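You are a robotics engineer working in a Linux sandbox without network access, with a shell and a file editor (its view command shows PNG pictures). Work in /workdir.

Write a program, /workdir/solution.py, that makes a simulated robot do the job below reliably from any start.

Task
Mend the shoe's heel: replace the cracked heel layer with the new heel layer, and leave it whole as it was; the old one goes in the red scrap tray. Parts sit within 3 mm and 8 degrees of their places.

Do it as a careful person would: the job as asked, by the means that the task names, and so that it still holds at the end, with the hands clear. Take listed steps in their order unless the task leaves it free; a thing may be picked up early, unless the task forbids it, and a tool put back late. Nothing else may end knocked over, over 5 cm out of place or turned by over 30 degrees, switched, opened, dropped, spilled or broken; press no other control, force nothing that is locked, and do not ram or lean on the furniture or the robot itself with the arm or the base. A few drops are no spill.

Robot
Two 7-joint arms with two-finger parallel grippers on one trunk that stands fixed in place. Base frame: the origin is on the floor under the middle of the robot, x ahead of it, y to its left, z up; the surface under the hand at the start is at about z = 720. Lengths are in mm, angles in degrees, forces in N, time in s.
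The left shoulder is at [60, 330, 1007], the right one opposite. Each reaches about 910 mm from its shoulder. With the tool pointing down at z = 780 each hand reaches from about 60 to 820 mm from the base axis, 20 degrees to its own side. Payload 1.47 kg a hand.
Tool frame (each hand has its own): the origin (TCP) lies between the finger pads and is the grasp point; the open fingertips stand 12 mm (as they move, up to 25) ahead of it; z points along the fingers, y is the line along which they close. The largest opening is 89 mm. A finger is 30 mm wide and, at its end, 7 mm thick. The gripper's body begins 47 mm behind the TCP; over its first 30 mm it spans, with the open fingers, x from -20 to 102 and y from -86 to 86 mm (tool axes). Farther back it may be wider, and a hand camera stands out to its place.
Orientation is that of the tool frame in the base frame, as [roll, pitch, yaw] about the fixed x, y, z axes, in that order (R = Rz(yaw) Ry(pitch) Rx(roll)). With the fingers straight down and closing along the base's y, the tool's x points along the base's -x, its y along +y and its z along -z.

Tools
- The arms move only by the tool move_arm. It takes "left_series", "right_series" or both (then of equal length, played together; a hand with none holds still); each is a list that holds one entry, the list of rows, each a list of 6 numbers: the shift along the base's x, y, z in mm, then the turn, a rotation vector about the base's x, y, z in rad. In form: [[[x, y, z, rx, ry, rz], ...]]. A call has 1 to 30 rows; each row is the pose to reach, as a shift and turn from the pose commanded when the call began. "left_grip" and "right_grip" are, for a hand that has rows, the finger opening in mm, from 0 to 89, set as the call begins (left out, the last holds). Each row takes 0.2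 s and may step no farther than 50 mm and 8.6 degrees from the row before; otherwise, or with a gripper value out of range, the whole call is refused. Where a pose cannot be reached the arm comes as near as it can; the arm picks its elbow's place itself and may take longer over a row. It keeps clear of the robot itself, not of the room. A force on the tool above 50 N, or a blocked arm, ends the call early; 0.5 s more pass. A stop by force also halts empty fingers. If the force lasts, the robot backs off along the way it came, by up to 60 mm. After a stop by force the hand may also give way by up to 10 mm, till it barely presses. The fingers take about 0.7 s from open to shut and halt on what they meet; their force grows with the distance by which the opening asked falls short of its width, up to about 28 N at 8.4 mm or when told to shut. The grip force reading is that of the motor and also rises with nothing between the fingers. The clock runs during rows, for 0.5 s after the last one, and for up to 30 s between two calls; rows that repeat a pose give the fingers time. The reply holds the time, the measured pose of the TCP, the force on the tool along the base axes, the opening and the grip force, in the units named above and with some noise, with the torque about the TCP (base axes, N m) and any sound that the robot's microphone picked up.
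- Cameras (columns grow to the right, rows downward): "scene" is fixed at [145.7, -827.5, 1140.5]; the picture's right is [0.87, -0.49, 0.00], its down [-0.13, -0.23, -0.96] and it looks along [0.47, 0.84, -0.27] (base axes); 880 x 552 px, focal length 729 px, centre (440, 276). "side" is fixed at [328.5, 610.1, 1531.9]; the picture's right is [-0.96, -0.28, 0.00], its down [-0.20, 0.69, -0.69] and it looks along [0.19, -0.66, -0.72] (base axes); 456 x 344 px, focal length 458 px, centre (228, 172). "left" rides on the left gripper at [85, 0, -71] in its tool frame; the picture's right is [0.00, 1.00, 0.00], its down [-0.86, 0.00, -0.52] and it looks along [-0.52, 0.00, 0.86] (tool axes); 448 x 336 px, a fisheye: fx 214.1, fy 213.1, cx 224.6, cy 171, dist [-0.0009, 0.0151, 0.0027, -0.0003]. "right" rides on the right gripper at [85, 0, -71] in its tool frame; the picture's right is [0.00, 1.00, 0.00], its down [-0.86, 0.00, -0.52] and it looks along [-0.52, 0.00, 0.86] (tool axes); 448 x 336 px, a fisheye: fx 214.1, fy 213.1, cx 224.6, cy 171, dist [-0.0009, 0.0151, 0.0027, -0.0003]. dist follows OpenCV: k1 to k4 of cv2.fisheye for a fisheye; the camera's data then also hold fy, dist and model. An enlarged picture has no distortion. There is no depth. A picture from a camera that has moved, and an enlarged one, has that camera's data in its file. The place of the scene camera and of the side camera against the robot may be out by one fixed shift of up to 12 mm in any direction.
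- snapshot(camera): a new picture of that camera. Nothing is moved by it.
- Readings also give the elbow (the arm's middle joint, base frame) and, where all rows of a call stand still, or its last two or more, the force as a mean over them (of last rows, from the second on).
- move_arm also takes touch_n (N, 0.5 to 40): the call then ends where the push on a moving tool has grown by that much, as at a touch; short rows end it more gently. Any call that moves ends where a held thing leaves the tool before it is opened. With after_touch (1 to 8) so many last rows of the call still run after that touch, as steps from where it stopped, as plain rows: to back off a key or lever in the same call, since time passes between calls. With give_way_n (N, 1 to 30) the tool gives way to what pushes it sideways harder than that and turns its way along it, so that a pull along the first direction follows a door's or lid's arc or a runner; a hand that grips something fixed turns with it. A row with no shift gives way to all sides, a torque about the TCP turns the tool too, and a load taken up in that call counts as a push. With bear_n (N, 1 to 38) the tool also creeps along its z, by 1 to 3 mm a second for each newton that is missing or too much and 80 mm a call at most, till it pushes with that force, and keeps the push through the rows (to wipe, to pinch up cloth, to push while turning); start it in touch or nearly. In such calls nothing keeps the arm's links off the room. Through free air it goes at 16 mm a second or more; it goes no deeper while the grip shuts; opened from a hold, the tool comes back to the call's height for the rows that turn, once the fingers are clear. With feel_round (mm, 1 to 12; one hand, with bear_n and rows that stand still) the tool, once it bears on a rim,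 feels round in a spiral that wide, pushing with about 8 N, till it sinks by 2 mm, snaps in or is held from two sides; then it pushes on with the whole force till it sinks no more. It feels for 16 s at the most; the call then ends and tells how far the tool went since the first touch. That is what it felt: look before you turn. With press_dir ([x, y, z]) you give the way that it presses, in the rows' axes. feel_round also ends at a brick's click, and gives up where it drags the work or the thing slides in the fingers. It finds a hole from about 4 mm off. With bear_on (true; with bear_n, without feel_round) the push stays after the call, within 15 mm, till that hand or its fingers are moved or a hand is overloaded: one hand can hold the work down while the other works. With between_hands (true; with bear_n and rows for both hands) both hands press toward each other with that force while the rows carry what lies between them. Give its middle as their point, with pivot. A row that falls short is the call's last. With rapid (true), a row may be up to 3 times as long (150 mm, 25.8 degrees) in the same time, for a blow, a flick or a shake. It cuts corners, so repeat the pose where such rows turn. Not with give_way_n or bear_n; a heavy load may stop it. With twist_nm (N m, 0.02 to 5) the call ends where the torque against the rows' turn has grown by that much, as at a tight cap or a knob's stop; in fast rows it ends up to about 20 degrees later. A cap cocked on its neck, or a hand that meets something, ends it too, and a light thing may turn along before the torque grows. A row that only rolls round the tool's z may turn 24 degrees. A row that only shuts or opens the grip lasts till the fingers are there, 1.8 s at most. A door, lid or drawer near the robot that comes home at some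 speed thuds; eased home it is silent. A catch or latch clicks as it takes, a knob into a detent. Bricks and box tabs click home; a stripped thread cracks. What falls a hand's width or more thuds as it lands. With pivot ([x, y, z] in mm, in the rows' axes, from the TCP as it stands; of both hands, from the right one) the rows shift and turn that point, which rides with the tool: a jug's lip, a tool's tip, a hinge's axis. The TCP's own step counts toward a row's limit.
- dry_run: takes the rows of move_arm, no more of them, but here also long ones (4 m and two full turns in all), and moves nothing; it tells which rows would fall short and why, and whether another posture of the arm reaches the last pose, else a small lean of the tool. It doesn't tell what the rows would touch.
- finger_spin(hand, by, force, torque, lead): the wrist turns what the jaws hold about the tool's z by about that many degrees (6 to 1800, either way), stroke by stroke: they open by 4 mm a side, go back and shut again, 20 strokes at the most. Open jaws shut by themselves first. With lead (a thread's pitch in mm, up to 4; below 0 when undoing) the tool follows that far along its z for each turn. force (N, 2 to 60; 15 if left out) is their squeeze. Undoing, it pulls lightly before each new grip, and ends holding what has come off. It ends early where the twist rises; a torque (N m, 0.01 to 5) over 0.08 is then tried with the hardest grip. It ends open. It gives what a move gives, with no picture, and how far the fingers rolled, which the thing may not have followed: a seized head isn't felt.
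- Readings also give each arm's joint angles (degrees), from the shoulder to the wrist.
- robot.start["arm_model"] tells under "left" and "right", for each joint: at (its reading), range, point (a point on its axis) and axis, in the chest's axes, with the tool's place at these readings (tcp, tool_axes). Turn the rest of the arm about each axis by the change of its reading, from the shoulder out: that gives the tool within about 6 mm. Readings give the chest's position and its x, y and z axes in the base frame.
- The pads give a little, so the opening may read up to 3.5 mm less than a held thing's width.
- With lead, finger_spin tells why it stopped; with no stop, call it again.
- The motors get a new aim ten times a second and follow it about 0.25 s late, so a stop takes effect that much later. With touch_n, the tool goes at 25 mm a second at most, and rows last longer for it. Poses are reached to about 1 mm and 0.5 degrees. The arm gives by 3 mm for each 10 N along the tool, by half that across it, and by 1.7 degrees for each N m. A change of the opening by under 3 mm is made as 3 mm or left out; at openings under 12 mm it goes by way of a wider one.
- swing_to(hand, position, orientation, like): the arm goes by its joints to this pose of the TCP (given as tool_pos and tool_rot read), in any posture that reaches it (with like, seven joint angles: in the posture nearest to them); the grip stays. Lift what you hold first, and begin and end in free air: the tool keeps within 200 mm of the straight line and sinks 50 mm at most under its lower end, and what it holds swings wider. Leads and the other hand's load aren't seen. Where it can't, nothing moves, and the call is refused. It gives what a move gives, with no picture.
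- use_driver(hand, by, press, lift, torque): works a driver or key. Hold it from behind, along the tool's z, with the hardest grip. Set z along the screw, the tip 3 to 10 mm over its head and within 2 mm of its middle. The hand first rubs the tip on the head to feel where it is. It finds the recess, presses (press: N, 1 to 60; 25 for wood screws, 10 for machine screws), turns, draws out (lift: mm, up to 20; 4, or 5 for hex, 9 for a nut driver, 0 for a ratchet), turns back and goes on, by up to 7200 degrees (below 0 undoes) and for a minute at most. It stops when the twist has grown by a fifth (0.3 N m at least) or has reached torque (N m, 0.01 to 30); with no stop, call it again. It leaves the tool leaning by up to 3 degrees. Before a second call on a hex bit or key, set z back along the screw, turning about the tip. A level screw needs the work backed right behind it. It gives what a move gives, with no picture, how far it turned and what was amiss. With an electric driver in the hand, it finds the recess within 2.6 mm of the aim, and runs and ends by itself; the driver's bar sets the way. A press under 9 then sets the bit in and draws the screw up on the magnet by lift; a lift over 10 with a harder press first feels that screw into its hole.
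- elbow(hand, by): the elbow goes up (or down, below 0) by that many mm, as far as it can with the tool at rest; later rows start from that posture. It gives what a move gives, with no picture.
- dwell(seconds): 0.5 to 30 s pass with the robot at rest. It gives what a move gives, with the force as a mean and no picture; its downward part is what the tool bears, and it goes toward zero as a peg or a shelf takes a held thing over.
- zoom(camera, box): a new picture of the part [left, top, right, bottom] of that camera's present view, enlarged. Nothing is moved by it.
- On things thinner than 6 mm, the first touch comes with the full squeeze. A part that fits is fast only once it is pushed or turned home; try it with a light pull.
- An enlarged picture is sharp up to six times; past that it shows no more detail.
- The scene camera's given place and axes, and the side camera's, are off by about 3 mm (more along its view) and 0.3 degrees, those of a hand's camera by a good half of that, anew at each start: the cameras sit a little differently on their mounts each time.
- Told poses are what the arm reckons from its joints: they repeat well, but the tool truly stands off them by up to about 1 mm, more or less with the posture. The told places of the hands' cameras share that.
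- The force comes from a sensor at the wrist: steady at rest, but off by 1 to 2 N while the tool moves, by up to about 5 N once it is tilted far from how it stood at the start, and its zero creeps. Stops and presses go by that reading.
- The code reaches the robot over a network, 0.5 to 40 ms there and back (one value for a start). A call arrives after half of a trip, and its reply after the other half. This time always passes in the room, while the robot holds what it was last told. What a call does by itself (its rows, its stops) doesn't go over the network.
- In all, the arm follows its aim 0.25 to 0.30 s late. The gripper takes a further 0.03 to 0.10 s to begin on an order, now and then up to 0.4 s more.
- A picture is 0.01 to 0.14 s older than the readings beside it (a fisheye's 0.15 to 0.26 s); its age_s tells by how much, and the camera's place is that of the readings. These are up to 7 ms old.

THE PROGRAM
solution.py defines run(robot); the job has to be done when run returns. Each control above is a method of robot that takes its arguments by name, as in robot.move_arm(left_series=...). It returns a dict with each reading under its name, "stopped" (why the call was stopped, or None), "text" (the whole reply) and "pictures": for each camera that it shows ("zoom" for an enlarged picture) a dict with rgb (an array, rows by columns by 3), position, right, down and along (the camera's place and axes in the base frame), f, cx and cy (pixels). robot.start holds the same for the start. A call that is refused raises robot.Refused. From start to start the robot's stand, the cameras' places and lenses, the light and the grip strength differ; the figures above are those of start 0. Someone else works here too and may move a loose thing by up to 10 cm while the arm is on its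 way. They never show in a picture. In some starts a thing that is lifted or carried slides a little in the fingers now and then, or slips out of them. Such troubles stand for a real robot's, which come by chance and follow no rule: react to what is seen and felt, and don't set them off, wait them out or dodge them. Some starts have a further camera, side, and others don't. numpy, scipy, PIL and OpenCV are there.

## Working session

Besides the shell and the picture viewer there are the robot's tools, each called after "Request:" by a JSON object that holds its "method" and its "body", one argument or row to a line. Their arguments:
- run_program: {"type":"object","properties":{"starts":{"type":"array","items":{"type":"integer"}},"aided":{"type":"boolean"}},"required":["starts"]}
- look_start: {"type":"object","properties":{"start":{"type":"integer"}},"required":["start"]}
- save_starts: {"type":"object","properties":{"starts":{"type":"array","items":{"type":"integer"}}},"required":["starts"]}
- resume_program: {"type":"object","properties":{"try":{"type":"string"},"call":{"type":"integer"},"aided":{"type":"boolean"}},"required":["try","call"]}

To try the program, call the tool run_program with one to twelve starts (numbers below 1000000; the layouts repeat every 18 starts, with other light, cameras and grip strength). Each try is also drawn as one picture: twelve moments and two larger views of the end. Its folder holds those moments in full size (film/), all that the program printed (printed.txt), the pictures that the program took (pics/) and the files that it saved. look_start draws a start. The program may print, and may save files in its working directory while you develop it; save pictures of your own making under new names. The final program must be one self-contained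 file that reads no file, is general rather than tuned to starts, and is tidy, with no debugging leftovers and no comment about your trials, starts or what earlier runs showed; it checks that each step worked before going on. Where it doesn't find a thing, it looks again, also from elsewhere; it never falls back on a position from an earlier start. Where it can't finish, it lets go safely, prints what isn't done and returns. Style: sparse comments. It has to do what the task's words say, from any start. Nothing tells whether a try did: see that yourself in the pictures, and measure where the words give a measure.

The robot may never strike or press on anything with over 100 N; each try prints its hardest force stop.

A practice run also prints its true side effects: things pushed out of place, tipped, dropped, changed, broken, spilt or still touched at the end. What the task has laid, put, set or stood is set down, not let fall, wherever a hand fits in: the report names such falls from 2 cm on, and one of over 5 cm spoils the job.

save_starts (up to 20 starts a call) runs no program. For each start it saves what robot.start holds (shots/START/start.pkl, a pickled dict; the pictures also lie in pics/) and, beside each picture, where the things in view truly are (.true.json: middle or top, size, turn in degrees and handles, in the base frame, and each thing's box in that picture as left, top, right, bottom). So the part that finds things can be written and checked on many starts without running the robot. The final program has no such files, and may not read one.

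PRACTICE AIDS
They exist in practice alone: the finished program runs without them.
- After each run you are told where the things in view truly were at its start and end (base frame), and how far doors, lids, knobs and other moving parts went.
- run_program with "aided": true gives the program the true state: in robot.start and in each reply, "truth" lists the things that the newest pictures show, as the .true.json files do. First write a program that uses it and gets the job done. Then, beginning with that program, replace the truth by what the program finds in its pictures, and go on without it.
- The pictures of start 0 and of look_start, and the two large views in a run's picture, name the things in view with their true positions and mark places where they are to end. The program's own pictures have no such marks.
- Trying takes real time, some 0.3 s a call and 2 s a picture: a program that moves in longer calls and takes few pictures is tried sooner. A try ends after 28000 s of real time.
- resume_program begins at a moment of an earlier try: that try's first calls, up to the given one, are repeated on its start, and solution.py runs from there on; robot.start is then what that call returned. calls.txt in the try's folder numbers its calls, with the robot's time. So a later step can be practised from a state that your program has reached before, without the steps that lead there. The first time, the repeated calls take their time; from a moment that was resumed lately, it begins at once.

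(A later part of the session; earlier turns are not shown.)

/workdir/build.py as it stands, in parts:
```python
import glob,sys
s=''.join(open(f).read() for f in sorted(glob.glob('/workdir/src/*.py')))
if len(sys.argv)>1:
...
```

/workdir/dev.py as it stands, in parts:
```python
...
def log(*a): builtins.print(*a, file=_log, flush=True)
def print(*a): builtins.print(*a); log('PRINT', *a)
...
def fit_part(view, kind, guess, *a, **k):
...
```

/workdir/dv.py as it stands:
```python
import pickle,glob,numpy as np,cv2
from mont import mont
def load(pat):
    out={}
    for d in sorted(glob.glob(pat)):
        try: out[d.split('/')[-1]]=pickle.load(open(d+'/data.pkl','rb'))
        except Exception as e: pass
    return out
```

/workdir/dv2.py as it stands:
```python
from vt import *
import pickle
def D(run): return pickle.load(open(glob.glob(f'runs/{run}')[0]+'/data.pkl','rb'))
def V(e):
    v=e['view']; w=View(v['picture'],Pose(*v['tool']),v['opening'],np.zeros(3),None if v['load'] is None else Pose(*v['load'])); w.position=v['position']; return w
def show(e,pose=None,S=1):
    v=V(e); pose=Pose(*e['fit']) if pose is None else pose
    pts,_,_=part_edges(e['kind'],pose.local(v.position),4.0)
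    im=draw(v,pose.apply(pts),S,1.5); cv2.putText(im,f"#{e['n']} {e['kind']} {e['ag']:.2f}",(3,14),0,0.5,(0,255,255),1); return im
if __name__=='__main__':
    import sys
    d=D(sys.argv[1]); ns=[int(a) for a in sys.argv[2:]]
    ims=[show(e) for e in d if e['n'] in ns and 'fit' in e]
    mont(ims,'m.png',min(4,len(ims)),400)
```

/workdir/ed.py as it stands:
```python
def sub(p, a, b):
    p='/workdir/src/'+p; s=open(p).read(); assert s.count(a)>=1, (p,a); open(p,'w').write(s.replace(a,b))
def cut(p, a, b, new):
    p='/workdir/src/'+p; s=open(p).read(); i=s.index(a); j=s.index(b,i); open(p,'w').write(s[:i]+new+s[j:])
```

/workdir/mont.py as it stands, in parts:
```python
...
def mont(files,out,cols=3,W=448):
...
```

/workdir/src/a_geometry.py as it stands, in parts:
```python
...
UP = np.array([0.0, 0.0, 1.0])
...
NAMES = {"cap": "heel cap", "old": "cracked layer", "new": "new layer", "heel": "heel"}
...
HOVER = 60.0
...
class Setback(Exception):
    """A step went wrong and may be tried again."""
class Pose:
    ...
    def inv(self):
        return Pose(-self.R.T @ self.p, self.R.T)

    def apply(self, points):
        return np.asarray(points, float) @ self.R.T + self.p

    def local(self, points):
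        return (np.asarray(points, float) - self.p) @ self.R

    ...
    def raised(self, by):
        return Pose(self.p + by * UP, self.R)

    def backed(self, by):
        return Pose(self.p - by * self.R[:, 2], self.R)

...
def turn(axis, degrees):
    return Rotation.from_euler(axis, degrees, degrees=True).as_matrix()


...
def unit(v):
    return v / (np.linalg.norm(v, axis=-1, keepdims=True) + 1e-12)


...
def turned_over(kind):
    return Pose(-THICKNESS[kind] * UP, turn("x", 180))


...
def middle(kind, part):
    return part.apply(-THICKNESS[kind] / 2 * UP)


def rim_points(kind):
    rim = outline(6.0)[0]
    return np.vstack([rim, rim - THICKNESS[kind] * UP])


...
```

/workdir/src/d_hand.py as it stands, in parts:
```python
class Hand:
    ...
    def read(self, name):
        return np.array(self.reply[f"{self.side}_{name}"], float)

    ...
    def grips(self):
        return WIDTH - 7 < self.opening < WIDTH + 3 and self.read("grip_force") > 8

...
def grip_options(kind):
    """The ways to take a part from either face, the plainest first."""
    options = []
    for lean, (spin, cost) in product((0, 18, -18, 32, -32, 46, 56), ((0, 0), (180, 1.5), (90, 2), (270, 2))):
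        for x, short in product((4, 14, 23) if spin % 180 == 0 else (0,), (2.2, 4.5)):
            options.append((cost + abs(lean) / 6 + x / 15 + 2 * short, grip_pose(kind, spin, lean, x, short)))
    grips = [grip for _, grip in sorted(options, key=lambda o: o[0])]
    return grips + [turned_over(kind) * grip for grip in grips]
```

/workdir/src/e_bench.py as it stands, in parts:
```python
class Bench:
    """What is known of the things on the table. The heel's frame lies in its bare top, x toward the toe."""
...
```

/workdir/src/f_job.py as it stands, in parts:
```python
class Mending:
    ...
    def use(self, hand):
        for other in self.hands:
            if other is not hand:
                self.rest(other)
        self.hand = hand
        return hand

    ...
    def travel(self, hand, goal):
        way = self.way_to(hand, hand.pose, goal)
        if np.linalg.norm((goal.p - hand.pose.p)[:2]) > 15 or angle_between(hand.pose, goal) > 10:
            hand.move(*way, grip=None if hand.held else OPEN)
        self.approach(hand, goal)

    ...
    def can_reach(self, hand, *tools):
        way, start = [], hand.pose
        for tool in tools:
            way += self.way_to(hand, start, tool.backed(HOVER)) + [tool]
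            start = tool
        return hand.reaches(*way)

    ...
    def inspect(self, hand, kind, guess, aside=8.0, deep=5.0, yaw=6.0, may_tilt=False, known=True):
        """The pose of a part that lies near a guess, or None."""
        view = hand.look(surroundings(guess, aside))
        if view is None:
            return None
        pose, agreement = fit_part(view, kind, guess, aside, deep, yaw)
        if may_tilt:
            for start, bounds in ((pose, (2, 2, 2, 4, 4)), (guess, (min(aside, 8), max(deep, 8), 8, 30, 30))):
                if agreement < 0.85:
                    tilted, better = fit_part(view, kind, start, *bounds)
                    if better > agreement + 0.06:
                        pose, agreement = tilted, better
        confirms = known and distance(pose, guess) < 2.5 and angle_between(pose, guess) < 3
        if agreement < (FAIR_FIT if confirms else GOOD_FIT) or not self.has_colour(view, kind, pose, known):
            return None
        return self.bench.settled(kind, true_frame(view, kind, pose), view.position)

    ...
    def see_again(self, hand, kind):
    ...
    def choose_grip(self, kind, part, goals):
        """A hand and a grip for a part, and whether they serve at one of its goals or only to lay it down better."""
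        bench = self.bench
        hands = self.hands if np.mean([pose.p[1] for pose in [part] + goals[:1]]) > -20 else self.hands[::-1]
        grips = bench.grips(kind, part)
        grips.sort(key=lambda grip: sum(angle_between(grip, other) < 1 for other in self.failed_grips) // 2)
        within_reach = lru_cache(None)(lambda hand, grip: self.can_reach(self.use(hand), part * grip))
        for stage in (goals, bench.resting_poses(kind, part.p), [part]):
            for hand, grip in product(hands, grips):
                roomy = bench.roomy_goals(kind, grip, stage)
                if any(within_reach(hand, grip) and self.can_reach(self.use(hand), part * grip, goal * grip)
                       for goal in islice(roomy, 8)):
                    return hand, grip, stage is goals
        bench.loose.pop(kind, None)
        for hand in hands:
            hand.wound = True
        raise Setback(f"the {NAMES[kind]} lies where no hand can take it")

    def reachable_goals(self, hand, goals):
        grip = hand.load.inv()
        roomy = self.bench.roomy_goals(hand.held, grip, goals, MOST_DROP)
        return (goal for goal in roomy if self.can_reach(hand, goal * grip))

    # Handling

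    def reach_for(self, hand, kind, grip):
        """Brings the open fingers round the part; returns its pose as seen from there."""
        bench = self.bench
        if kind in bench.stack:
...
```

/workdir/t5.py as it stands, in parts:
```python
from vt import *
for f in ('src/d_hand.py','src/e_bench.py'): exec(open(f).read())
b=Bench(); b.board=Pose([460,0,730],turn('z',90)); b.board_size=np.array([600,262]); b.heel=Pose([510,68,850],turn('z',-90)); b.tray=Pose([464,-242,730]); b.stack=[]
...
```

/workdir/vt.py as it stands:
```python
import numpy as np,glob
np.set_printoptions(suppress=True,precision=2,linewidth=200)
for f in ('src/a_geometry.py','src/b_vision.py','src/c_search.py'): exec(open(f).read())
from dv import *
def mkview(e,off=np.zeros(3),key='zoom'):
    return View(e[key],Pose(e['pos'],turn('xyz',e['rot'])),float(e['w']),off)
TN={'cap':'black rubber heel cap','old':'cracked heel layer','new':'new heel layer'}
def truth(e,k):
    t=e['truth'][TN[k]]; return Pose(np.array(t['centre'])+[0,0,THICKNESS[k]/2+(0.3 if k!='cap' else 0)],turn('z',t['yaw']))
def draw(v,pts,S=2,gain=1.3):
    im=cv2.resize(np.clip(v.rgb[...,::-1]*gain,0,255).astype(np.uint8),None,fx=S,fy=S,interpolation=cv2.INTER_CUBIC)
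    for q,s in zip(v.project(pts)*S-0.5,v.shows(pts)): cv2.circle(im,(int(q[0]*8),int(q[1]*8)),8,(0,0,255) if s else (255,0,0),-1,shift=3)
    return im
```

Request:
{"method": "run_program", "body": {
  "starts": [55,56,57,58,59,60,61,62,63,64],
  "aided": true
}}

```text
start 55: the program ran to its end; ended at 393 s after 285 calls; force stops 0; side effects: heel old was dropped, not set down; cracked heel layer was let fall 15 cm into its place; picture: runs/033_start55/film.png
truly, at the start (base frame, mm): new heel layer middle [490.0, 251.0, 741.0], turned -82.0 degrees; black rubber heel cap middle [510.0, 118.0, 864.0], turned -90.0 degrees; cracked heel layer middle [510.0, 118.0, 854.0], turned -90.0 degrees; heel scrap top [460.0, -190.0, 734.0], turned -90.0 degrees; brown shoe on its stand middle [510.0, 30.0, 797.0], turned -90.0 degrees; red scrap tray middle [460.0, -190.0, 744.0], turned -90.0 degrees; green work board middle [460.0, 50.0, 728.0], turned -90.0 degrees
truly, at the end (base frame, mm): new heel layer middle [511.0, 118.0, 854.0], turned -91.0 degrees; black rubber heel cap middle [510.0, 118.0, 864.0], turned -90.0 degrees; cracked heel layer middle [428.0, -172.0, 738.0], turned -89.0 degrees; heel scrap top [460.0, -190.0, 734.0], turned -90.0 degrees; red scrap tray middle [460.0, -190.0, 744.0], turned -90.0 degrees; cream brush cup middle [660.0, -320.0, 768.0], turned -90.0 degrees; brown shoe on its stand middle [510.0, 30.0, 797.0], turned -90.0 degrees; steel dish for used swabs middle [650.0, -450.0, 729.0], turned -2.0 degrees; green work board middle [460.0, 50.0, 728.0], turned -90.0 degrees
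Setback: it slipped out of the fingers.
Setback: injected drop.
Setback: the fingers have no room there.
Setback: injected drop.
Setback: it slipped out of the fingers.
Setback: injected drop.
Setback: injected drop.
The heel is mended.

start 56: the program ran to its end; ended at 391 s after 298 calls; force stops 0; side effects: none; picture: runs/033_start56/film.png
truly, at the start (base frame, mm): new heel layer middle [440.0, 201.0, 741.0], turned -82.0 degrees; black rubber heel cap middle [460.0, 68.0, 864.0], turned -90.0 degrees; cracked heel layer middle [460.0, 68.0, 854.0], turned -90.0 degrees; heel scrap top [410.0, -240.0, 734.0], turned -90.0 degrees; brown shoe on its stand middle [460.0, -20.0, 797.0], turned -90.0 degrees; green work board middle [410.0, 0.0, 728.0], turned -90.0 degrees; red scrap tray middle [410.0, -240.0, 744.0], turned -90.0 degrees
truly, at the end (base frame, mm): new heel layer middle [460.0, 68.0, 854.0], turned -90.0 degrees; black rubber heel cap middle [460.0, 68.0, 864.0], turned -90.0 degrees; cracked heel layer middle [413.0, -244.0, 738.0], turned -90.0 degrees; heel scrap top [410.0, -240.0, 734.0], turned -90.0 degrees; red scrap tray middle [410.0, -240.0, 744.0], turned -90.0 degrees; cream brush cup middle [610.0, -370.0, 768.0], turned -90.0 degrees; brown shoe on its stand middle [460.0, -20.0, 797.0], turned -90.0 degrees; steel dish for used swabs middle [600.0, -500.0, 729.0], turned -2.0 degrees
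Setback: injected drop.
Setback: injected drop.
Setback: it is not where it was.
Setback: injected drop.
Setback: injected drop.
Setback: it is not where it was.
The heel is mended.

start 57: the program ran to its end; ended at 390 s after 291 calls; force stops 0; side effects: none; picture: runs/033_start57/film.png
truly, at the start (base frame, mm): new heel layer middle [490.0, 201.0, 741.0], turned -82.0 degrees; black rubber heel cap middle [510.0, 68.0, 864.0], turned -90.0 degrees; cracked heel layer middle [510.0, 68.0, 854.0], turned -90.0 degrees; heel scrap top [460.0, -240.0, 734.0], turned -90.0 degrees; brown shoe on its stand middle [510.0, -19.0, 797.0], turned -90.0 degrees; red scrap tray middle [460.0, -240.0, 744.0], turned -90.0 degrees; green work board middle [460.0, 0.0, 728.0], turned -90.0 degrees
truly, at the end (base frame, mm): new heel layer middle [511.0, 68.0, 854.0], turned -90.0 degrees; black rubber heel cap middle [510.0, 68.0, 864.0], turned -90.0 degrees; cracked heel layer middle [460.0, -243.0, 738.0], turned -90.0 degrees; heel scrap top [460.0, -240.0, 734.0], turned -90.0 degrees; red scrap tray middle [460.0, -240.0, 744.0], turned -90.0 degrees; cream brush cup middle [660.0, -370.0, 768.0], turned -90.0 degrees; brown shoe on its stand middle [510.0, -20.0, 797.0], turned -90.0 degrees
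Setback: injected drop.
Setback: injected drop.
Setback: it slipped out of the fingers.
Setback: injected drop.
Setback: injected drop.
The heel is mended.

start 58: the program ran to its end; ended at 465 s after 315 calls; force stops 0; side effects: none; picture: runs/033_start58/film.png
truly, at the start (base frame, mm): new heel layer middle [490.0, 251.0, 741.0], turned -82.0 degrees; black rubber heel cap middle [510.0, 118.0, 864.0], turned -90.0 degrees; cracked heel layer middle [510.0, 118.0, 854.0], turned -90.0 degrees; heel scrap top [460.0, -190.0, 734.0], turned -90.0 degrees; brown shoe on its stand middle [510.0, 30.0, 797.0], turned -90.0 degrees; red scrap tray middle [460.0, -190.0, 744.0], turned -90.0 degrees; green work board middle [460.0, 50.0, 728.0], turned -90.0 degrees
truly, at the end (base frame, mm): new heel layer middle [510.0, 118.0, 854.0], turned -90.0 degrees; black rubber heel cap middle [510.0, 118.0, 864.0], turned -89.0 degrees; cracked heel layer middle [463.0, -193.0, 738.0], turned -75.0 degrees; heel scrap top [460.0, -190.0, 734.0], turned -90.0 degrees; red scrap tray middle [460.0, -190.0, 744.0], turned -90.0 degrees; cream brush cup middle [660.0, -320.0, 768.0], turned -90.0 degrees; brown shoe on its stand middle [510.0, 30.0, 797.0], turned -90.0 degrees; steel dish for used swabs middle [650.0, -450.0, 729.0], turned -2.0 degrees; green work board middle [460.0, 50.0, 728.0], turned -90.0 degrees
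Setback: injected drop.
Setback: injected drop.
Setback: injected drop.
Setback: it slipped out of the fingers.
The heel is mended.

start 59: the program ran to its end; ended at 603 s after 349 calls; force stops 0; side effects: none; picture: runs/033_start59/film.png
truly, at the start (base frame, mm): new heel layer middle [440.0, 201.0, 741.0], turned -82.0 degrees; black rubber heel cap middle [460.0, 68.0, 864.0], turned -90.0 degrees; cracked heel layer middle [460.0, 68.0, 854.0], turned -90.0 degrees; heel scrap top [410.0, -240.0, 734.0], turned -90.0 degrees; brown shoe on its stand middle [460.0, -20.0, 797.0], turned -90.0 degrees; red scrap tray middle [410.0, -240.0, 744.0], turned -90.0 degrees; green work board middle [410.0, 0.0, 728.0], turned -90.0 degrees
truly, at the end (base frame, mm): new heel layer middle [460.0, 68.0, 854.0], turned -90.0 degrees; black rubber heel cap middle [421.0, 109.0, 742.0], turned -86.0 degrees; cracked heel layer middle [412.0, -244.0, 738.0], turned -75.0 degrees; heel scrap top [410.0, -240.0, 734.0], turned -90.0 degrees; red scrap tray middle [410.0, -240.0, 744.0], turned -90.0 degrees; cream brush cup middle [610.0, -370.0, 768.0], turned -90.0 degrees; brown shoe on its stand middle [460.0, -20.0, 797.0], turned -90.0 degrees; steel dish for used swabs middle [600.0, -500.0, 729.0], turned -2.0 degrees
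Setback: injected drop.
Setback: injected drop.
Setback: injected drop.
Setback: the heel cap lies where no hand can take it.
Setback: the heel cap lies where no hand can take it.
Setback: the heel cap lies where no hand can take it.
Setback: the heel cap lies where no hand can take it.
Setback: the heel cap lies where no hand can take it.
Setback: the heel cap lies where no hand can take it.
Setback: the heel cap lies where no hand can take it.
Setback: the heel cap lies where no hand can take it.
Setback: the heel cap lies where no hand can take it.
Setback: the heel cap lies where no hand can take it.
Setback: the heel cap lies where no hand can take it.
Stopped: the step kept going wrong. Not done: press the cap home.

start 60: the program ran to its end; ended at 392 s after 286 calls; force stops 0; side effects: none; picture: runs/033_start60/film.png
truly, at the start (base frame, mm): new heel layer middle [490.0, 201.0, 741.0], turned -82.0 degrees; black rubber heel cap middle [510.0, 68.0, 864.0], turned -90.0 degrees; cracked heel layer middle [510.0, 68.0, 854.0], turned -90.0 degrees; heel scrap top [460.0, -240.0, 734.0], turned -90.0 degrees; brown shoe on its stand middle [510.0, -20.0, 797.0], turned -90.0 degrees; red scrap tray middle [460.0, -240.0, 744.0], turned -90.0 degrees; green work board middle [460.0, 0.0, 728.0], turned -90.0 degrees
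truly, at the end (base frame, mm): new heel layer middle [511.0, 67.0, 854.0], turned -90.0 degrees; black rubber heel cap middle [510.0, 68.0, 864.0], turned -90.0 degrees; cracked heel layer middle [462.0, -243.0, 738.0], turned -75.0 degrees; heel scrap top [460.0, -240.0, 734.0], turned -90.0 degrees; red scrap tray middle [460.0, -240.0, 744.0], turned -90.0 degrees; cream brush cup middle [660.0, -370.0, 768.0], turned -90.0 degrees; brown shoe on its stand middle [510.0, -20.0, 797.0], turned -90.0 degrees
Setback: injected drop.
Setback: injected drop.
Setback: it slipped out of the fingers.
Setback: injected drop.
The heel is mended.

start 61: the program ran to its end; ended at 446 s after 306 calls; force stops 0; side effects: none; picture: runs/033_start61/film.png
truly, at the start (base frame, mm): new heel layer middle [490.0, 251.0, 741.0], turned -82.0 degrees; black rubber heel cap middle [510.0, 118.0, 864.0], turned -90.0 degrees; cracked heel layer middle [510.0, 118.0, 854.0], turned -90.0 degrees; heel scrap top [460.0, -190.0, 734.0], turned -90.0 degrees; brown shoe on its stand middle [510.0, 30.0, 797.0], turned -90.0 degrees; red scrap tray middle [460.0, -190.0, 744.0], turned -90.0 degrees; green work board middle [460.0, 50.0, 728.0], turned -90.0 degrees
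truly, at the end (base frame, mm): new heel layer middle [510.0, 118.0, 854.0], turned -89.0 degrees; black rubber heel cap middle [510.0, 118.0, 864.0], turned -89.0 degrees; cracked heel layer middle [463.0, -195.0, 738.0], turned -91.0 degrees; heel scrap top [460.0, -191.0, 734.0], turned -90.0 degrees; red scrap tray middle [460.0, -191.0, 744.0], turned -90.0 degrees; cream brush cup middle [660.0, -320.0, 768.0], turned -90.0 degrees; brown shoe on its stand middle [510.0, 30.0, 797.0], turned -90.0 degrees; steel dish for used swabs middle [650.0, -450.0, 729.0], turned -2.0 degrees; green work board middle [460.0, 50.0, 728.0], turned -90.0 degrees
Setback: injected drop.
Setback: injected drop.
Setback: injected drop.
Setback: injected drop.
The heel is mended.

start 62: the program ran to its end; ended at 336 s after 246 calls; force stops 0; side effects: none; picture: runs/033_start62/film.png
truly, at the start (base frame, mm): new heel layer middle [440.0, 201.0, 741.0], turned -82.0 degrees; black rubber heel cap middle [460.0, 68.0, 864.0], turned -90.0 degrees; cracked heel layer middle [460.0, 68.0, 854.0], turned -90.0 degrees; heel scrap top [410.0, -240.0, 734.0], turned -90.0 degrees; brown shoe on its stand middle [460.0, -20.0, 797.0], turned -90.0 degrees; red scrap tray middle [410.0, -240.0, 744.0], turned -90.0 degrees; green work board middle [410.0, 0.0, 728.0], turned -90.0 degrees
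truly, at the end (base frame, mm): new heel layer middle [461.0, 67.0, 854.0], turned -90.0 degrees; black rubber heel cap middle [460.0, 68.0, 864.0], turned -90.0 degrees; cracked heel layer middle [413.0, -243.0, 738.0], turned -150.0 degrees; heel scrap top [410.0, -240.0, 734.0], turned -90.0 degrees; red scrap tray middle [410.0, -240.0, 744.0], turned -90.0 degrees; cream brush cup middle [610.0, -370.0, 768.0], turned -90.0 degrees; brown shoe on its stand middle [460.0, -20.0, 797.0], turned -90.0 degrees; steel dish for used swabs middle [600.0, -500.0, 729.0], turned -2.0 degrees
Setback: injected drop.
Setback: injected drop.
Setback: injected drop.
The heel is mended.

start 63: the program ran to its end; ended at 521 s after 419 calls; force stops 0; side effects: none; picture: runs/033_start63/film.png
truly, at the start (base frame, mm): new heel layer middle [440.0, 201.0, 741.0], turned -82.0 degrees; black rubber heel cap middle [460.0, 68.0, 864.0], turned -90.0 degrees; cracked heel layer middle [460.0, 68.0, 854.0], turned -90.0 degrees; heel scrap top [410.0, -240.0, 734.0], turned -90.0 degrees; brown shoe on its stand middle [460.0, -20.0, 797.0], turned -90.0 degrees; red scrap tray middle [410.0, -240.0, 744.0], turned -90.0 degrees; green work board middle [410.0, 0.0, 728.0], turned -90.0 degrees
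truly, at the end (base frame, mm): new heel layer middle [461.0, 68.0, 854.0], turned -90.0 degrees; black rubber heel cap middle [460.0, 68.0, 864.0], turned -89.0 degrees; cracked heel layer middle [414.0, -243.0, 738.0], turned -75.0 degrees; heel scrap top [410.0, -240.0, 734.0], turned -90.0 degrees; red scrap tray middle [410.0, -240.0, 744.0], turned -90.0 degrees; cream brush cup middle [610.0, -370.0, 768.0], turned -90.0 degrees; brown shoe on its stand middle [460.0, -19.0, 797.0], turned -90.0 degrees; steel dish for used swabs middle [600.0, -500.0, 729.0], turned -2.0 degrees
Setback: injected drop.
Setback: it slipped out of the fingers.
Setback: injected drop.
Setback: injected drop.
Setback: it slipped out of the fingers.
Setback: injected drop.
The heel is mended.

start 64: the program ran to its end; ended at 431 s after 308 calls; force stops 0; side effects: none; picture: runs/033_start64/film.png
truly, at the start (base frame, mm): new heel layer middle [440.0, 201.0, 741.0], turned -82.0 degrees; black rubber heel cap middle [460.0, 68.0, 864.0], turned -90.0 degrees; cracked heel layer middle [460.0, 68.0, 854.0], turned -90.0 degrees; heel scrap top [410.0, -240.0, 734.0], turned -90.0 degrees; brown shoe on its stand middle [460.0, -20.0, 797.0], turned -90.0 degrees; green work board middle [410.0, 0.0, 728.0], turned -90.0 degrees; red scrap tray middle [410.0, -240.0, 744.0], turned -90.0 degrees
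truly, at the end (base frame, mm): new heel layer middle [460.0, 68.0, 854.0], turned -90.0 degrees; black rubber heel cap middle [460.0, 68.0, 864.0], turned -90.0 degrees; cracked heel layer middle [412.0, -244.0, 738.0], turned -150.0 degrees; heel scrap top [410.0, -240.0, 734.0], turned -90.0 degrees; red scrap tray middle [410.0, -240.0, 744.0], turned -90.0 degrees; cream brush cup middle [610.0, -370.0, 768.0], turned -90.0 degrees; brown shoe on its stand middle [460.0, -20.0, 797.0], turned -90.0 degrees; steel dish for used swabs middle [600.0, -500.0, 729.0], turned -2.0 degrees
Setback: it slipped out of the fingers.
Setback: injected drop.
Setback: injected drop.
Setback: it slipped out of the fingers.
Setback: injected drop.
Setback: injected drop.
The heel is mended.
```

```bash
cd /workdir && cat > slips.sh <<'E'
for f in $(grep -l "slipped out" runs/$1_*/log.txt 2>/dev/null); do awk -v f=$f '/^choose_grip/&&!w{cg=$5 $6" "$7" "$8} /^pick_up/{pk=$0} /^(ease_off|fit_on|scrap|set_aside|set_down|hand_over)/{st=$1" "$3} /^   #/{sl=$0} /slipped out/{split(sl,a,"[][]"); printf "%s from %s | %s | %s | %s %s", substr(f,10,7), cg, substr(pk,13,50), st, a[1], a[2]; w=1} /^choose_grip/&&w{print " -> " $0; w=0; cg=$5 $6" "$7" "$8} /Stopped/&&w{print " -> STOP"; w=0}' $f; done | sed 's/  */ /g; s/choose_grip #[0-9]* t[0-9.]*//' | cut -c1-190
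E
bash slips.sh 033; grep -B12 -m1 "no hand can" runs/033_start59/log.txt | sed 's/gap .*//' | cut -c1-150 | tail -7; python3 - <<'E'
from dv2 import *
d=D('033_start59')
es=[e for e in d if 'fit' in e and e['ag']>0.6][-1:]
mont([show(e) for e in es],'m.png',1,400); print(es[0]['fit'])
E
```

```text
start55 from [509.7117.8 868.7] | t33.1 left cap [ 4. 0. 14.6] | ease_off t44.2 | #39 t51.7 l 509.7 112.5 905.2 ->  cap [509.5 117.8 870.9] 
start55 from [488.2247.4 747. ] | t196.8 left new [ 4. 0. 15.6] | scrap t180.5 | #152 t213.6 l 489.7 245.7 824.6 ->  new [489.7 249.8 744.7] 
start57 from [495.201.4 739. ] | t181.0 left new [ 4. 0. 15.6] | set_down t158.8 | #145 t196.6 l 491.8 196.6 791.4 ->  new [490.9 200.5 745.7] 
start58 from [412.5109. 729.7] | t248.0 left cap [ 13.1 -0. -29.1] | hand_over t271.1 | #204 t279.6 l 393.5 198.5 1003.6 ->  cap [388.9 231.2 729.7] 
start60 from [479.6221.6 743.5] | t224.6 left new [ 4. 0. 15.6] | set_down t210.1 | #173 t236.6 l 479.8 228.1 794.8 ->  new [481.8 223.3 742.1] 
start63 from [460.367.5 871.1] | t63.7 left cap [ 4. 0. 14.6] | set_aside t83.9 | #67 t86.1 l 364.2 141.5 908. ->  cap [369.8 141.2 739.8] 
start63 from [485.8252.9 738.8] | t278.2 left new [ 4. 0. 15.6] | set_down t262.8 | #231 t301.5 l 488.2 257.4 790.6 ->  new [488.8 255.9 738.8] 
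start64 from [459.67.3 868.4] | t34.6 left cap [ 4. 0. 14.6] | set_aside t54.0 | #43 t56.1 l 365.7 143.9 907.6 ->  cap [385.1 115.7 739.4] 
start64 from [459.166.9 858. ] | t182.1 right old [ 4. 0. 15.6] | scrap t199.7 | #144 t201.8 r 359.9 -34.4 907.3 ->  old [364.3 11.6 740.2] 
recover #188 t260.2
STEP 3
search #190 t263.6 cap  
  fit cap #195 ag 0.79 [422.  109.5 741.1] yaw -85.6 tilt 0.0 ERR [ 1.   0.5 -5.9] 0.4 truetilt 165 
  fit cap #195 ag 0.86 [421.6 109.8 740. ] yaw -85.2 tilt 8.6 ERR [ 0.6  0.8 -7. ] 0.8 truetilt 165 
choose_grip #195 t266.2 cap [422.2 108.8 733.1] 
PRINT Setback: the heel cap lies where no hand can take it.
(array([424.32, 109.04, 737.47]), array([[ 0.08,  1.  , -0.  ],
       [-1.  ,  0.08,  0.  ],
       [ 0.  ,  0.  ,  1.  ]]))
```

View /workdir/m.png

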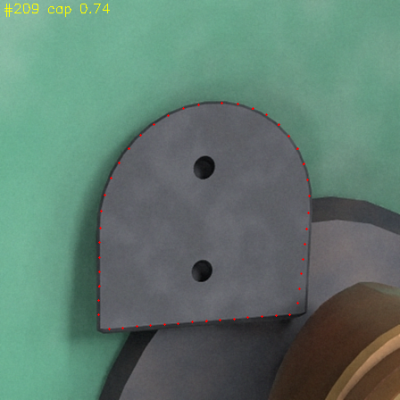

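```bash
cd /workdir && head -12 vt.py | cut -c1-200; cat > tilt.py <<'E'
from dv2 import *
import sys,time
# tilted parts on the ground: how well do the search variants find the tilt?
for run in sorted(glob.glob('runs/030*')+glob.glob('runs/033*')+glob.glob('runs/023*')):
    d=pickle.load(open(run+'/data.pkl','rb')); seen=set()
    for e in d:
        t=e.get('truth')
        if 'fit' not in e or t is None or e['held'] or e['kind']=='heel': continue
        tt=min(t[2],180-t[2])
        if tt<6 or np.linalg.norm(e['fit'][0]-t[0])>22: continue
        key=(e['kind'],tuple(t[0]))
        if key in seen: continue
        seen.add(key); v=V(e); k=e['kind']; g=Pose(*e['guess'])
        p,a=fit_part(v,k,g,*e['args']); out=[(p,a)]
        for _ in range(3):
            p,a=fit_part(v,k,p,2,3,2,5,5); out.append((p,a))
        out.append(fit_part(v,k,g,8,22,8,30,30))
        print(run[5:],e['n'],k,'true',tt,'dist',round(np.linalg.norm(v.position-t[0])),' | '.join(f'{a:.2f} {min(p.tilt,180-p.tilt):.0f}° {middle(k,p)[2]-t[0][2]+5:+.0f}' for p,a in out))
E
python3 tilt.py
```

```text
import numpy as np,glob
np.set_printoptions(suppress=True,precision=2,linewidth=200)
for f in ('src/a_geometry.py','src/b_vision.py','src/c_search.py'): exec(open(f).read())
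from dv import *
def mkview(e,off=np.zeros(3),key='zoom'):
    return View(e[key],Pose(e['pos'],turn('xyz',e['rot'])),float(e['w']),off)
TN={'cap':'black rubber heel cap','old':'cracked heel layer','new':'new heel layer'}
def truth(e,k):
    t=e['truth'][TN[k]]; return Pose(np.array(t['centre'])+[0,0,THICKNESS[k]/2+(0.3 if k!='cap' else 0)],turn('z',t['yaw']))
def draw(v,pts,S=2,gain=1.3):
    im=cv2.resize(np.clip(v.rgb[...,::-1]*gain,0,255).astype(np.uint8),None,fx=S,fy=S,interpolation=cv2.INTER_CUBIC)
    for q,s in zip(v.project(pts)*S-0.5,v.shows(pts)): cv2.circle(im,(int(q[0]*8),int(q[1]*8)),8,(0,0,255) if s else (255,0,0),-1,shift=3)
023_start20 105 old true 13 dist 324 0.81 0° -1 | 0.93 6° -1 | 0.95 11° -2 | 0.95 11° -2 | 0.95 27° -1
023_start23 184 cap true 90 dist 164 0.87 90° +1 | 0.88 90° +1 | 0.88 90° +1 | 0.88 90° +1 | 0.88 90° +1
030_start45 135 new true 19 dist 159 0.69 15° -2 | 0.89 19° -0 | 0.89 19° +0 | 0.89 19° -0 | 0.89 19° -0
030_start46 99 old true 44 dist 177 0.94 44° +0 | 0.94 43° +0 | 0.94 43° +0 | 0.94 43° +0 | 0.94 43° +0
030_start48 84 old true 20 dist 328 0.65 0° -1 | 0.95 8° -1 | 0.96 9° -1 | 0.96 9° -1 | 0.96 26° -0
030_start49 88 old true 41 dist 180 0.96 41° -0 | 0.96 41° -0 | 0.96 41° -0 | 0.96 41° -0 | 0.96 41° -0
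030_start49 132 new true 14 dist 319 0.69 0° -5 | 0.89 11° -1 | 0.95 18° -3 | 0.95 18° -3 | 0.95 19° -3
030_start50 180 cap true 19 dist 249 0.67 0° +18 | 0.71 2° +18 | 0.71 2° +18 | 0.71 2° +18 | 0.91 19° +2
033_start56 52 cap true 11 dist 283 0.54 0° +2 | 0.59 9° +3 | 0.84 11° -1 | 0.83 11° -1 | 0.84 11° -0
033_start56 116 old true 51 dist 171 0.36 26° -1 | 0.48 27° -6 | 0.53 35° -7 | 0.53 36° -7 | 0.59 48° +6
033_start59 195 cap true 15 dist 312 0.79 0° -6 | 0.87 10° -7 | 0.92 19° -9 | 0.93 19° -9 | 0.91 19° -5
033_start60 163 new true 12 dist 163 0.50 0° +6 | 0.94 12° +1 | 0.94 12° +1 | 0.94 13° +1 | 0.94 13° +1
033_start60 180 new true 11 dist 329 0.69 0° +1 | 0.93 13° -3 | 0.94 14° -3 | 0.94 14° -3 | 0.94 14° -2
033_start63 179 new true 7 dist 317 0.74 0° -2 | 0.90 8° -1 | 0.92 12° -2 | 0.92 11° -1 | 0.92 11° -1
```

```bash
cd /workdir && cat > cov.py <<'E'
import numpy as np,glob
np.set_printoptions(suppress=True,precision=1,linewidth=200)
src=''.join(open(f).read() for f in sorted(glob.glob('src/*.py')))
import sys
for variant in ('(4, 14, 23)','(4, 14, 23, -5)'):
    exec(src.replace('product((4, 14, 23) if','product(%s if'%variant))
    b=Bench(); b.board=Pose([410,0,730],turn('z',90)); b.board_size=np.array([640.,200]); b.heel=Pose([460,68,850],turn('z',-90)); b.stack=['new']; b.tray=Pose([410,-240,730],turn('z',90))
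    # the case seen: lying on the foot with its corner, tilted by 15 degrees, upside down
    u=unit(np.array([1,-1.3,0])); R=Rotation.from_rotvec(np.cross(u,UP)*np.radians(15)).as_matrix()@turn('z',-86)
    top=Pose(np.array([421,109,742])+5*R[:,2],R); part=top*turned_over('cap')
    gs=b.grips('cap',part); print(variant,len(gs),[ (top.inv()*part*g).p for g in gs[:4]])
    rng=np.random.default_rng(0); ok=n=0; bad=[]
    while n<150:
        p=Pose([460+rng.uniform(-110,110),68+rng.uniform(-260,110),740],turn('z',rng.uniform(0,360)))
        pts=rim_points('cap'); q=b.heel.local(p.apply(pts)); e=np.hypot((q[:,0]-44)/88,q[:,1]/66)
        if e.min()<1:
            c=b.heel.local(p.p); ec=np.hypot((c[0]-44)/88,c[1]/66)
            if ec<0.98: p=p.raised(9)
            else:
                u=b.heel.R@unit(np.array([(44-c[0])/88**2,-c[1]/66**2,0])); s=(p.apply(pts)-p.p)@u; inn=s[e<1].min()
                a=np.arctan2(9,inn-s.min()); p=Pose(p.p+UP*(-s.min())*np.sin(a),Rotation.from_rotvec(np.cross(u,UP)*a).as_matrix()@p.R)
        q=b.heel.local(p.apply(pts))
        if (np.hypot((q[:,0]-46)/30,q[:,1]/20)<1).any(): continue
        n+=1; g=len(b.grips('cap',p))>0; ok+=g
        if not g: bad.append(b.heel.local(p.p)[:2].round().astype(int).tolist())
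    print(ok,n,sorted(bad,key=lambda v:-abs(v[1]))[:14])
E
time python3 cov.py
```

```text
(4, 14, 23) 0 []
57 150 [[143, 109], [-29, 109], [162, 108], [6, 106], [-50, 106], [42, 105], [74, 104], [-72, 104], [123, 101], [-83, 101], [90, 99], [213, 98], [186, 98], [-42, 96]]
(4, 14, 23, -5) 2 [array([-15.2,   0. ,  17.2]), array([-15.2,   0. ,  19.5])]
58 150 [[143, 109], [-29, 109], [162, 108], [6, 106], [-50, 106], [42, 105], [74, 104], [-72, 104], [123, 101], [-83, 101], [90, 99], [213, 98], [186, 98], [-42, 96]]
real	0m59.263s
user	0m59.377s
sys	0m0.034s
```

```bash
cd /workdir && python3 - <<'E'
from ed import *
sub('d_hand.py','product((4, 14, 23) if','product((4, 14, 23, -5) if')
sub('d_hand.py','x / 15 + 2 * short','abs(x - 4) / 15 + 1.5 * (x < 0) + 2 * short')
cut('f_job.py','        if may_tilt:\n','        confirms =','''        if may_tilt and agreement < 0.88:
            near, far = fit_part(view, kind, pose, 2, 2, 2, 4, 4), fit_part(view, kind, guess, 8, max(deep, 8), 8, 30, 30)
            tilted, better = fit_part(view, kind, (far if far[1] > near[1] + 0.04 else near)[0], 2, 3, 2, 5, 5)
            if better > agreement + 0.06:
                pose, agreement = tilted, better
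''')
cut('f_job.py','        bench.loose.pop(kind, None)\n        for hand in hands:','    def reachable_goals(','''        for hand in hands:
            hand.wound = True
        self.look_closer(kind, part)
        raise Setback(f"the {NAMES[kind]} lies where no hand can take it")

    def look_closer(self, kind, part):
        lifted = part.raised(25)
        for hand, grip in product(self.hands, self.bench.grips(kind, lifted)[:10]):
            if self.can_reach(self.use(hand), lifted * grip):
                self.travel(hand, (lifted * grip).backed(HOVER / 3))
                return self.see_again(hand, kind)
        self.bench.loose.pop(kind, None)

''')
E
python3 - <<'E'
import re
print(open('/workdir/runs/033_start59/calls.txt').read().split('\n')[185:192])
E
cat > x_res.py <<'E'
E
grep -n "^recover #188" -A3 runs/033_start59/log.txt | cut -c1-80
```

```text
['186 258.6 s move_arm', '187 260.2 s move_arm', '188 260.2 s snapshot', '189 261.8 s move_arm', '190 263.6 s move_arm', '191 264.8 s move_arm', '192 264.8 s dry_run']
93:recover #188 t260.2
94-STEP 3
95-search #190 t263.6 cap  
96-  fit cap #195 ag 0.79 [422.  109.5 741.1] yaw -85.6 tilt 0.0 ERR [ 1.   0.5 
```

```bash
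cd /workdir; ls; wc -l src/*.py; cat build.py
```

```text
aided1.py
bak
base.py
build.py
cov.py
cs.pkl
cs.py
cs2.py
dev.py
dv.py
dv2.py
ed.py
ins.py
m.png
m0.png
m1.png
m2.png
mont.py
pics
rs.sh
runs
shots
slips.sh
solution.py
src
start0
summ.py
t1.py
t2.py
t3.py
t4.py
t5.py
t6.py
tilt.py
vt.py
x_drop.py
x_flip.py
x_lean.py
x_meet.py
x_res.py
x_tip.py
x_weight.py
  172 src/a_geometry.py
  226 src/b_vision.py
  110 src/c_search.py
  187 src/d_hand.py
  167 src/e_bench.py
  552 src/f_job.py
 1414 total
import glob,sys
s=''.join(open(f).read() for f in sorted(glob.glob('/workdir/src/*.py')))
if len(sys.argv)>1:
    s+=open('/workdir/dev.py').read()+f"VERBOSE={'v' in sys.argv[1]}\n"
    for f in sys.argv[2:]: s+=open(f).read()
open('/workdir/solution.py','w').write(s); compile(s,'solution.py','exec')
```

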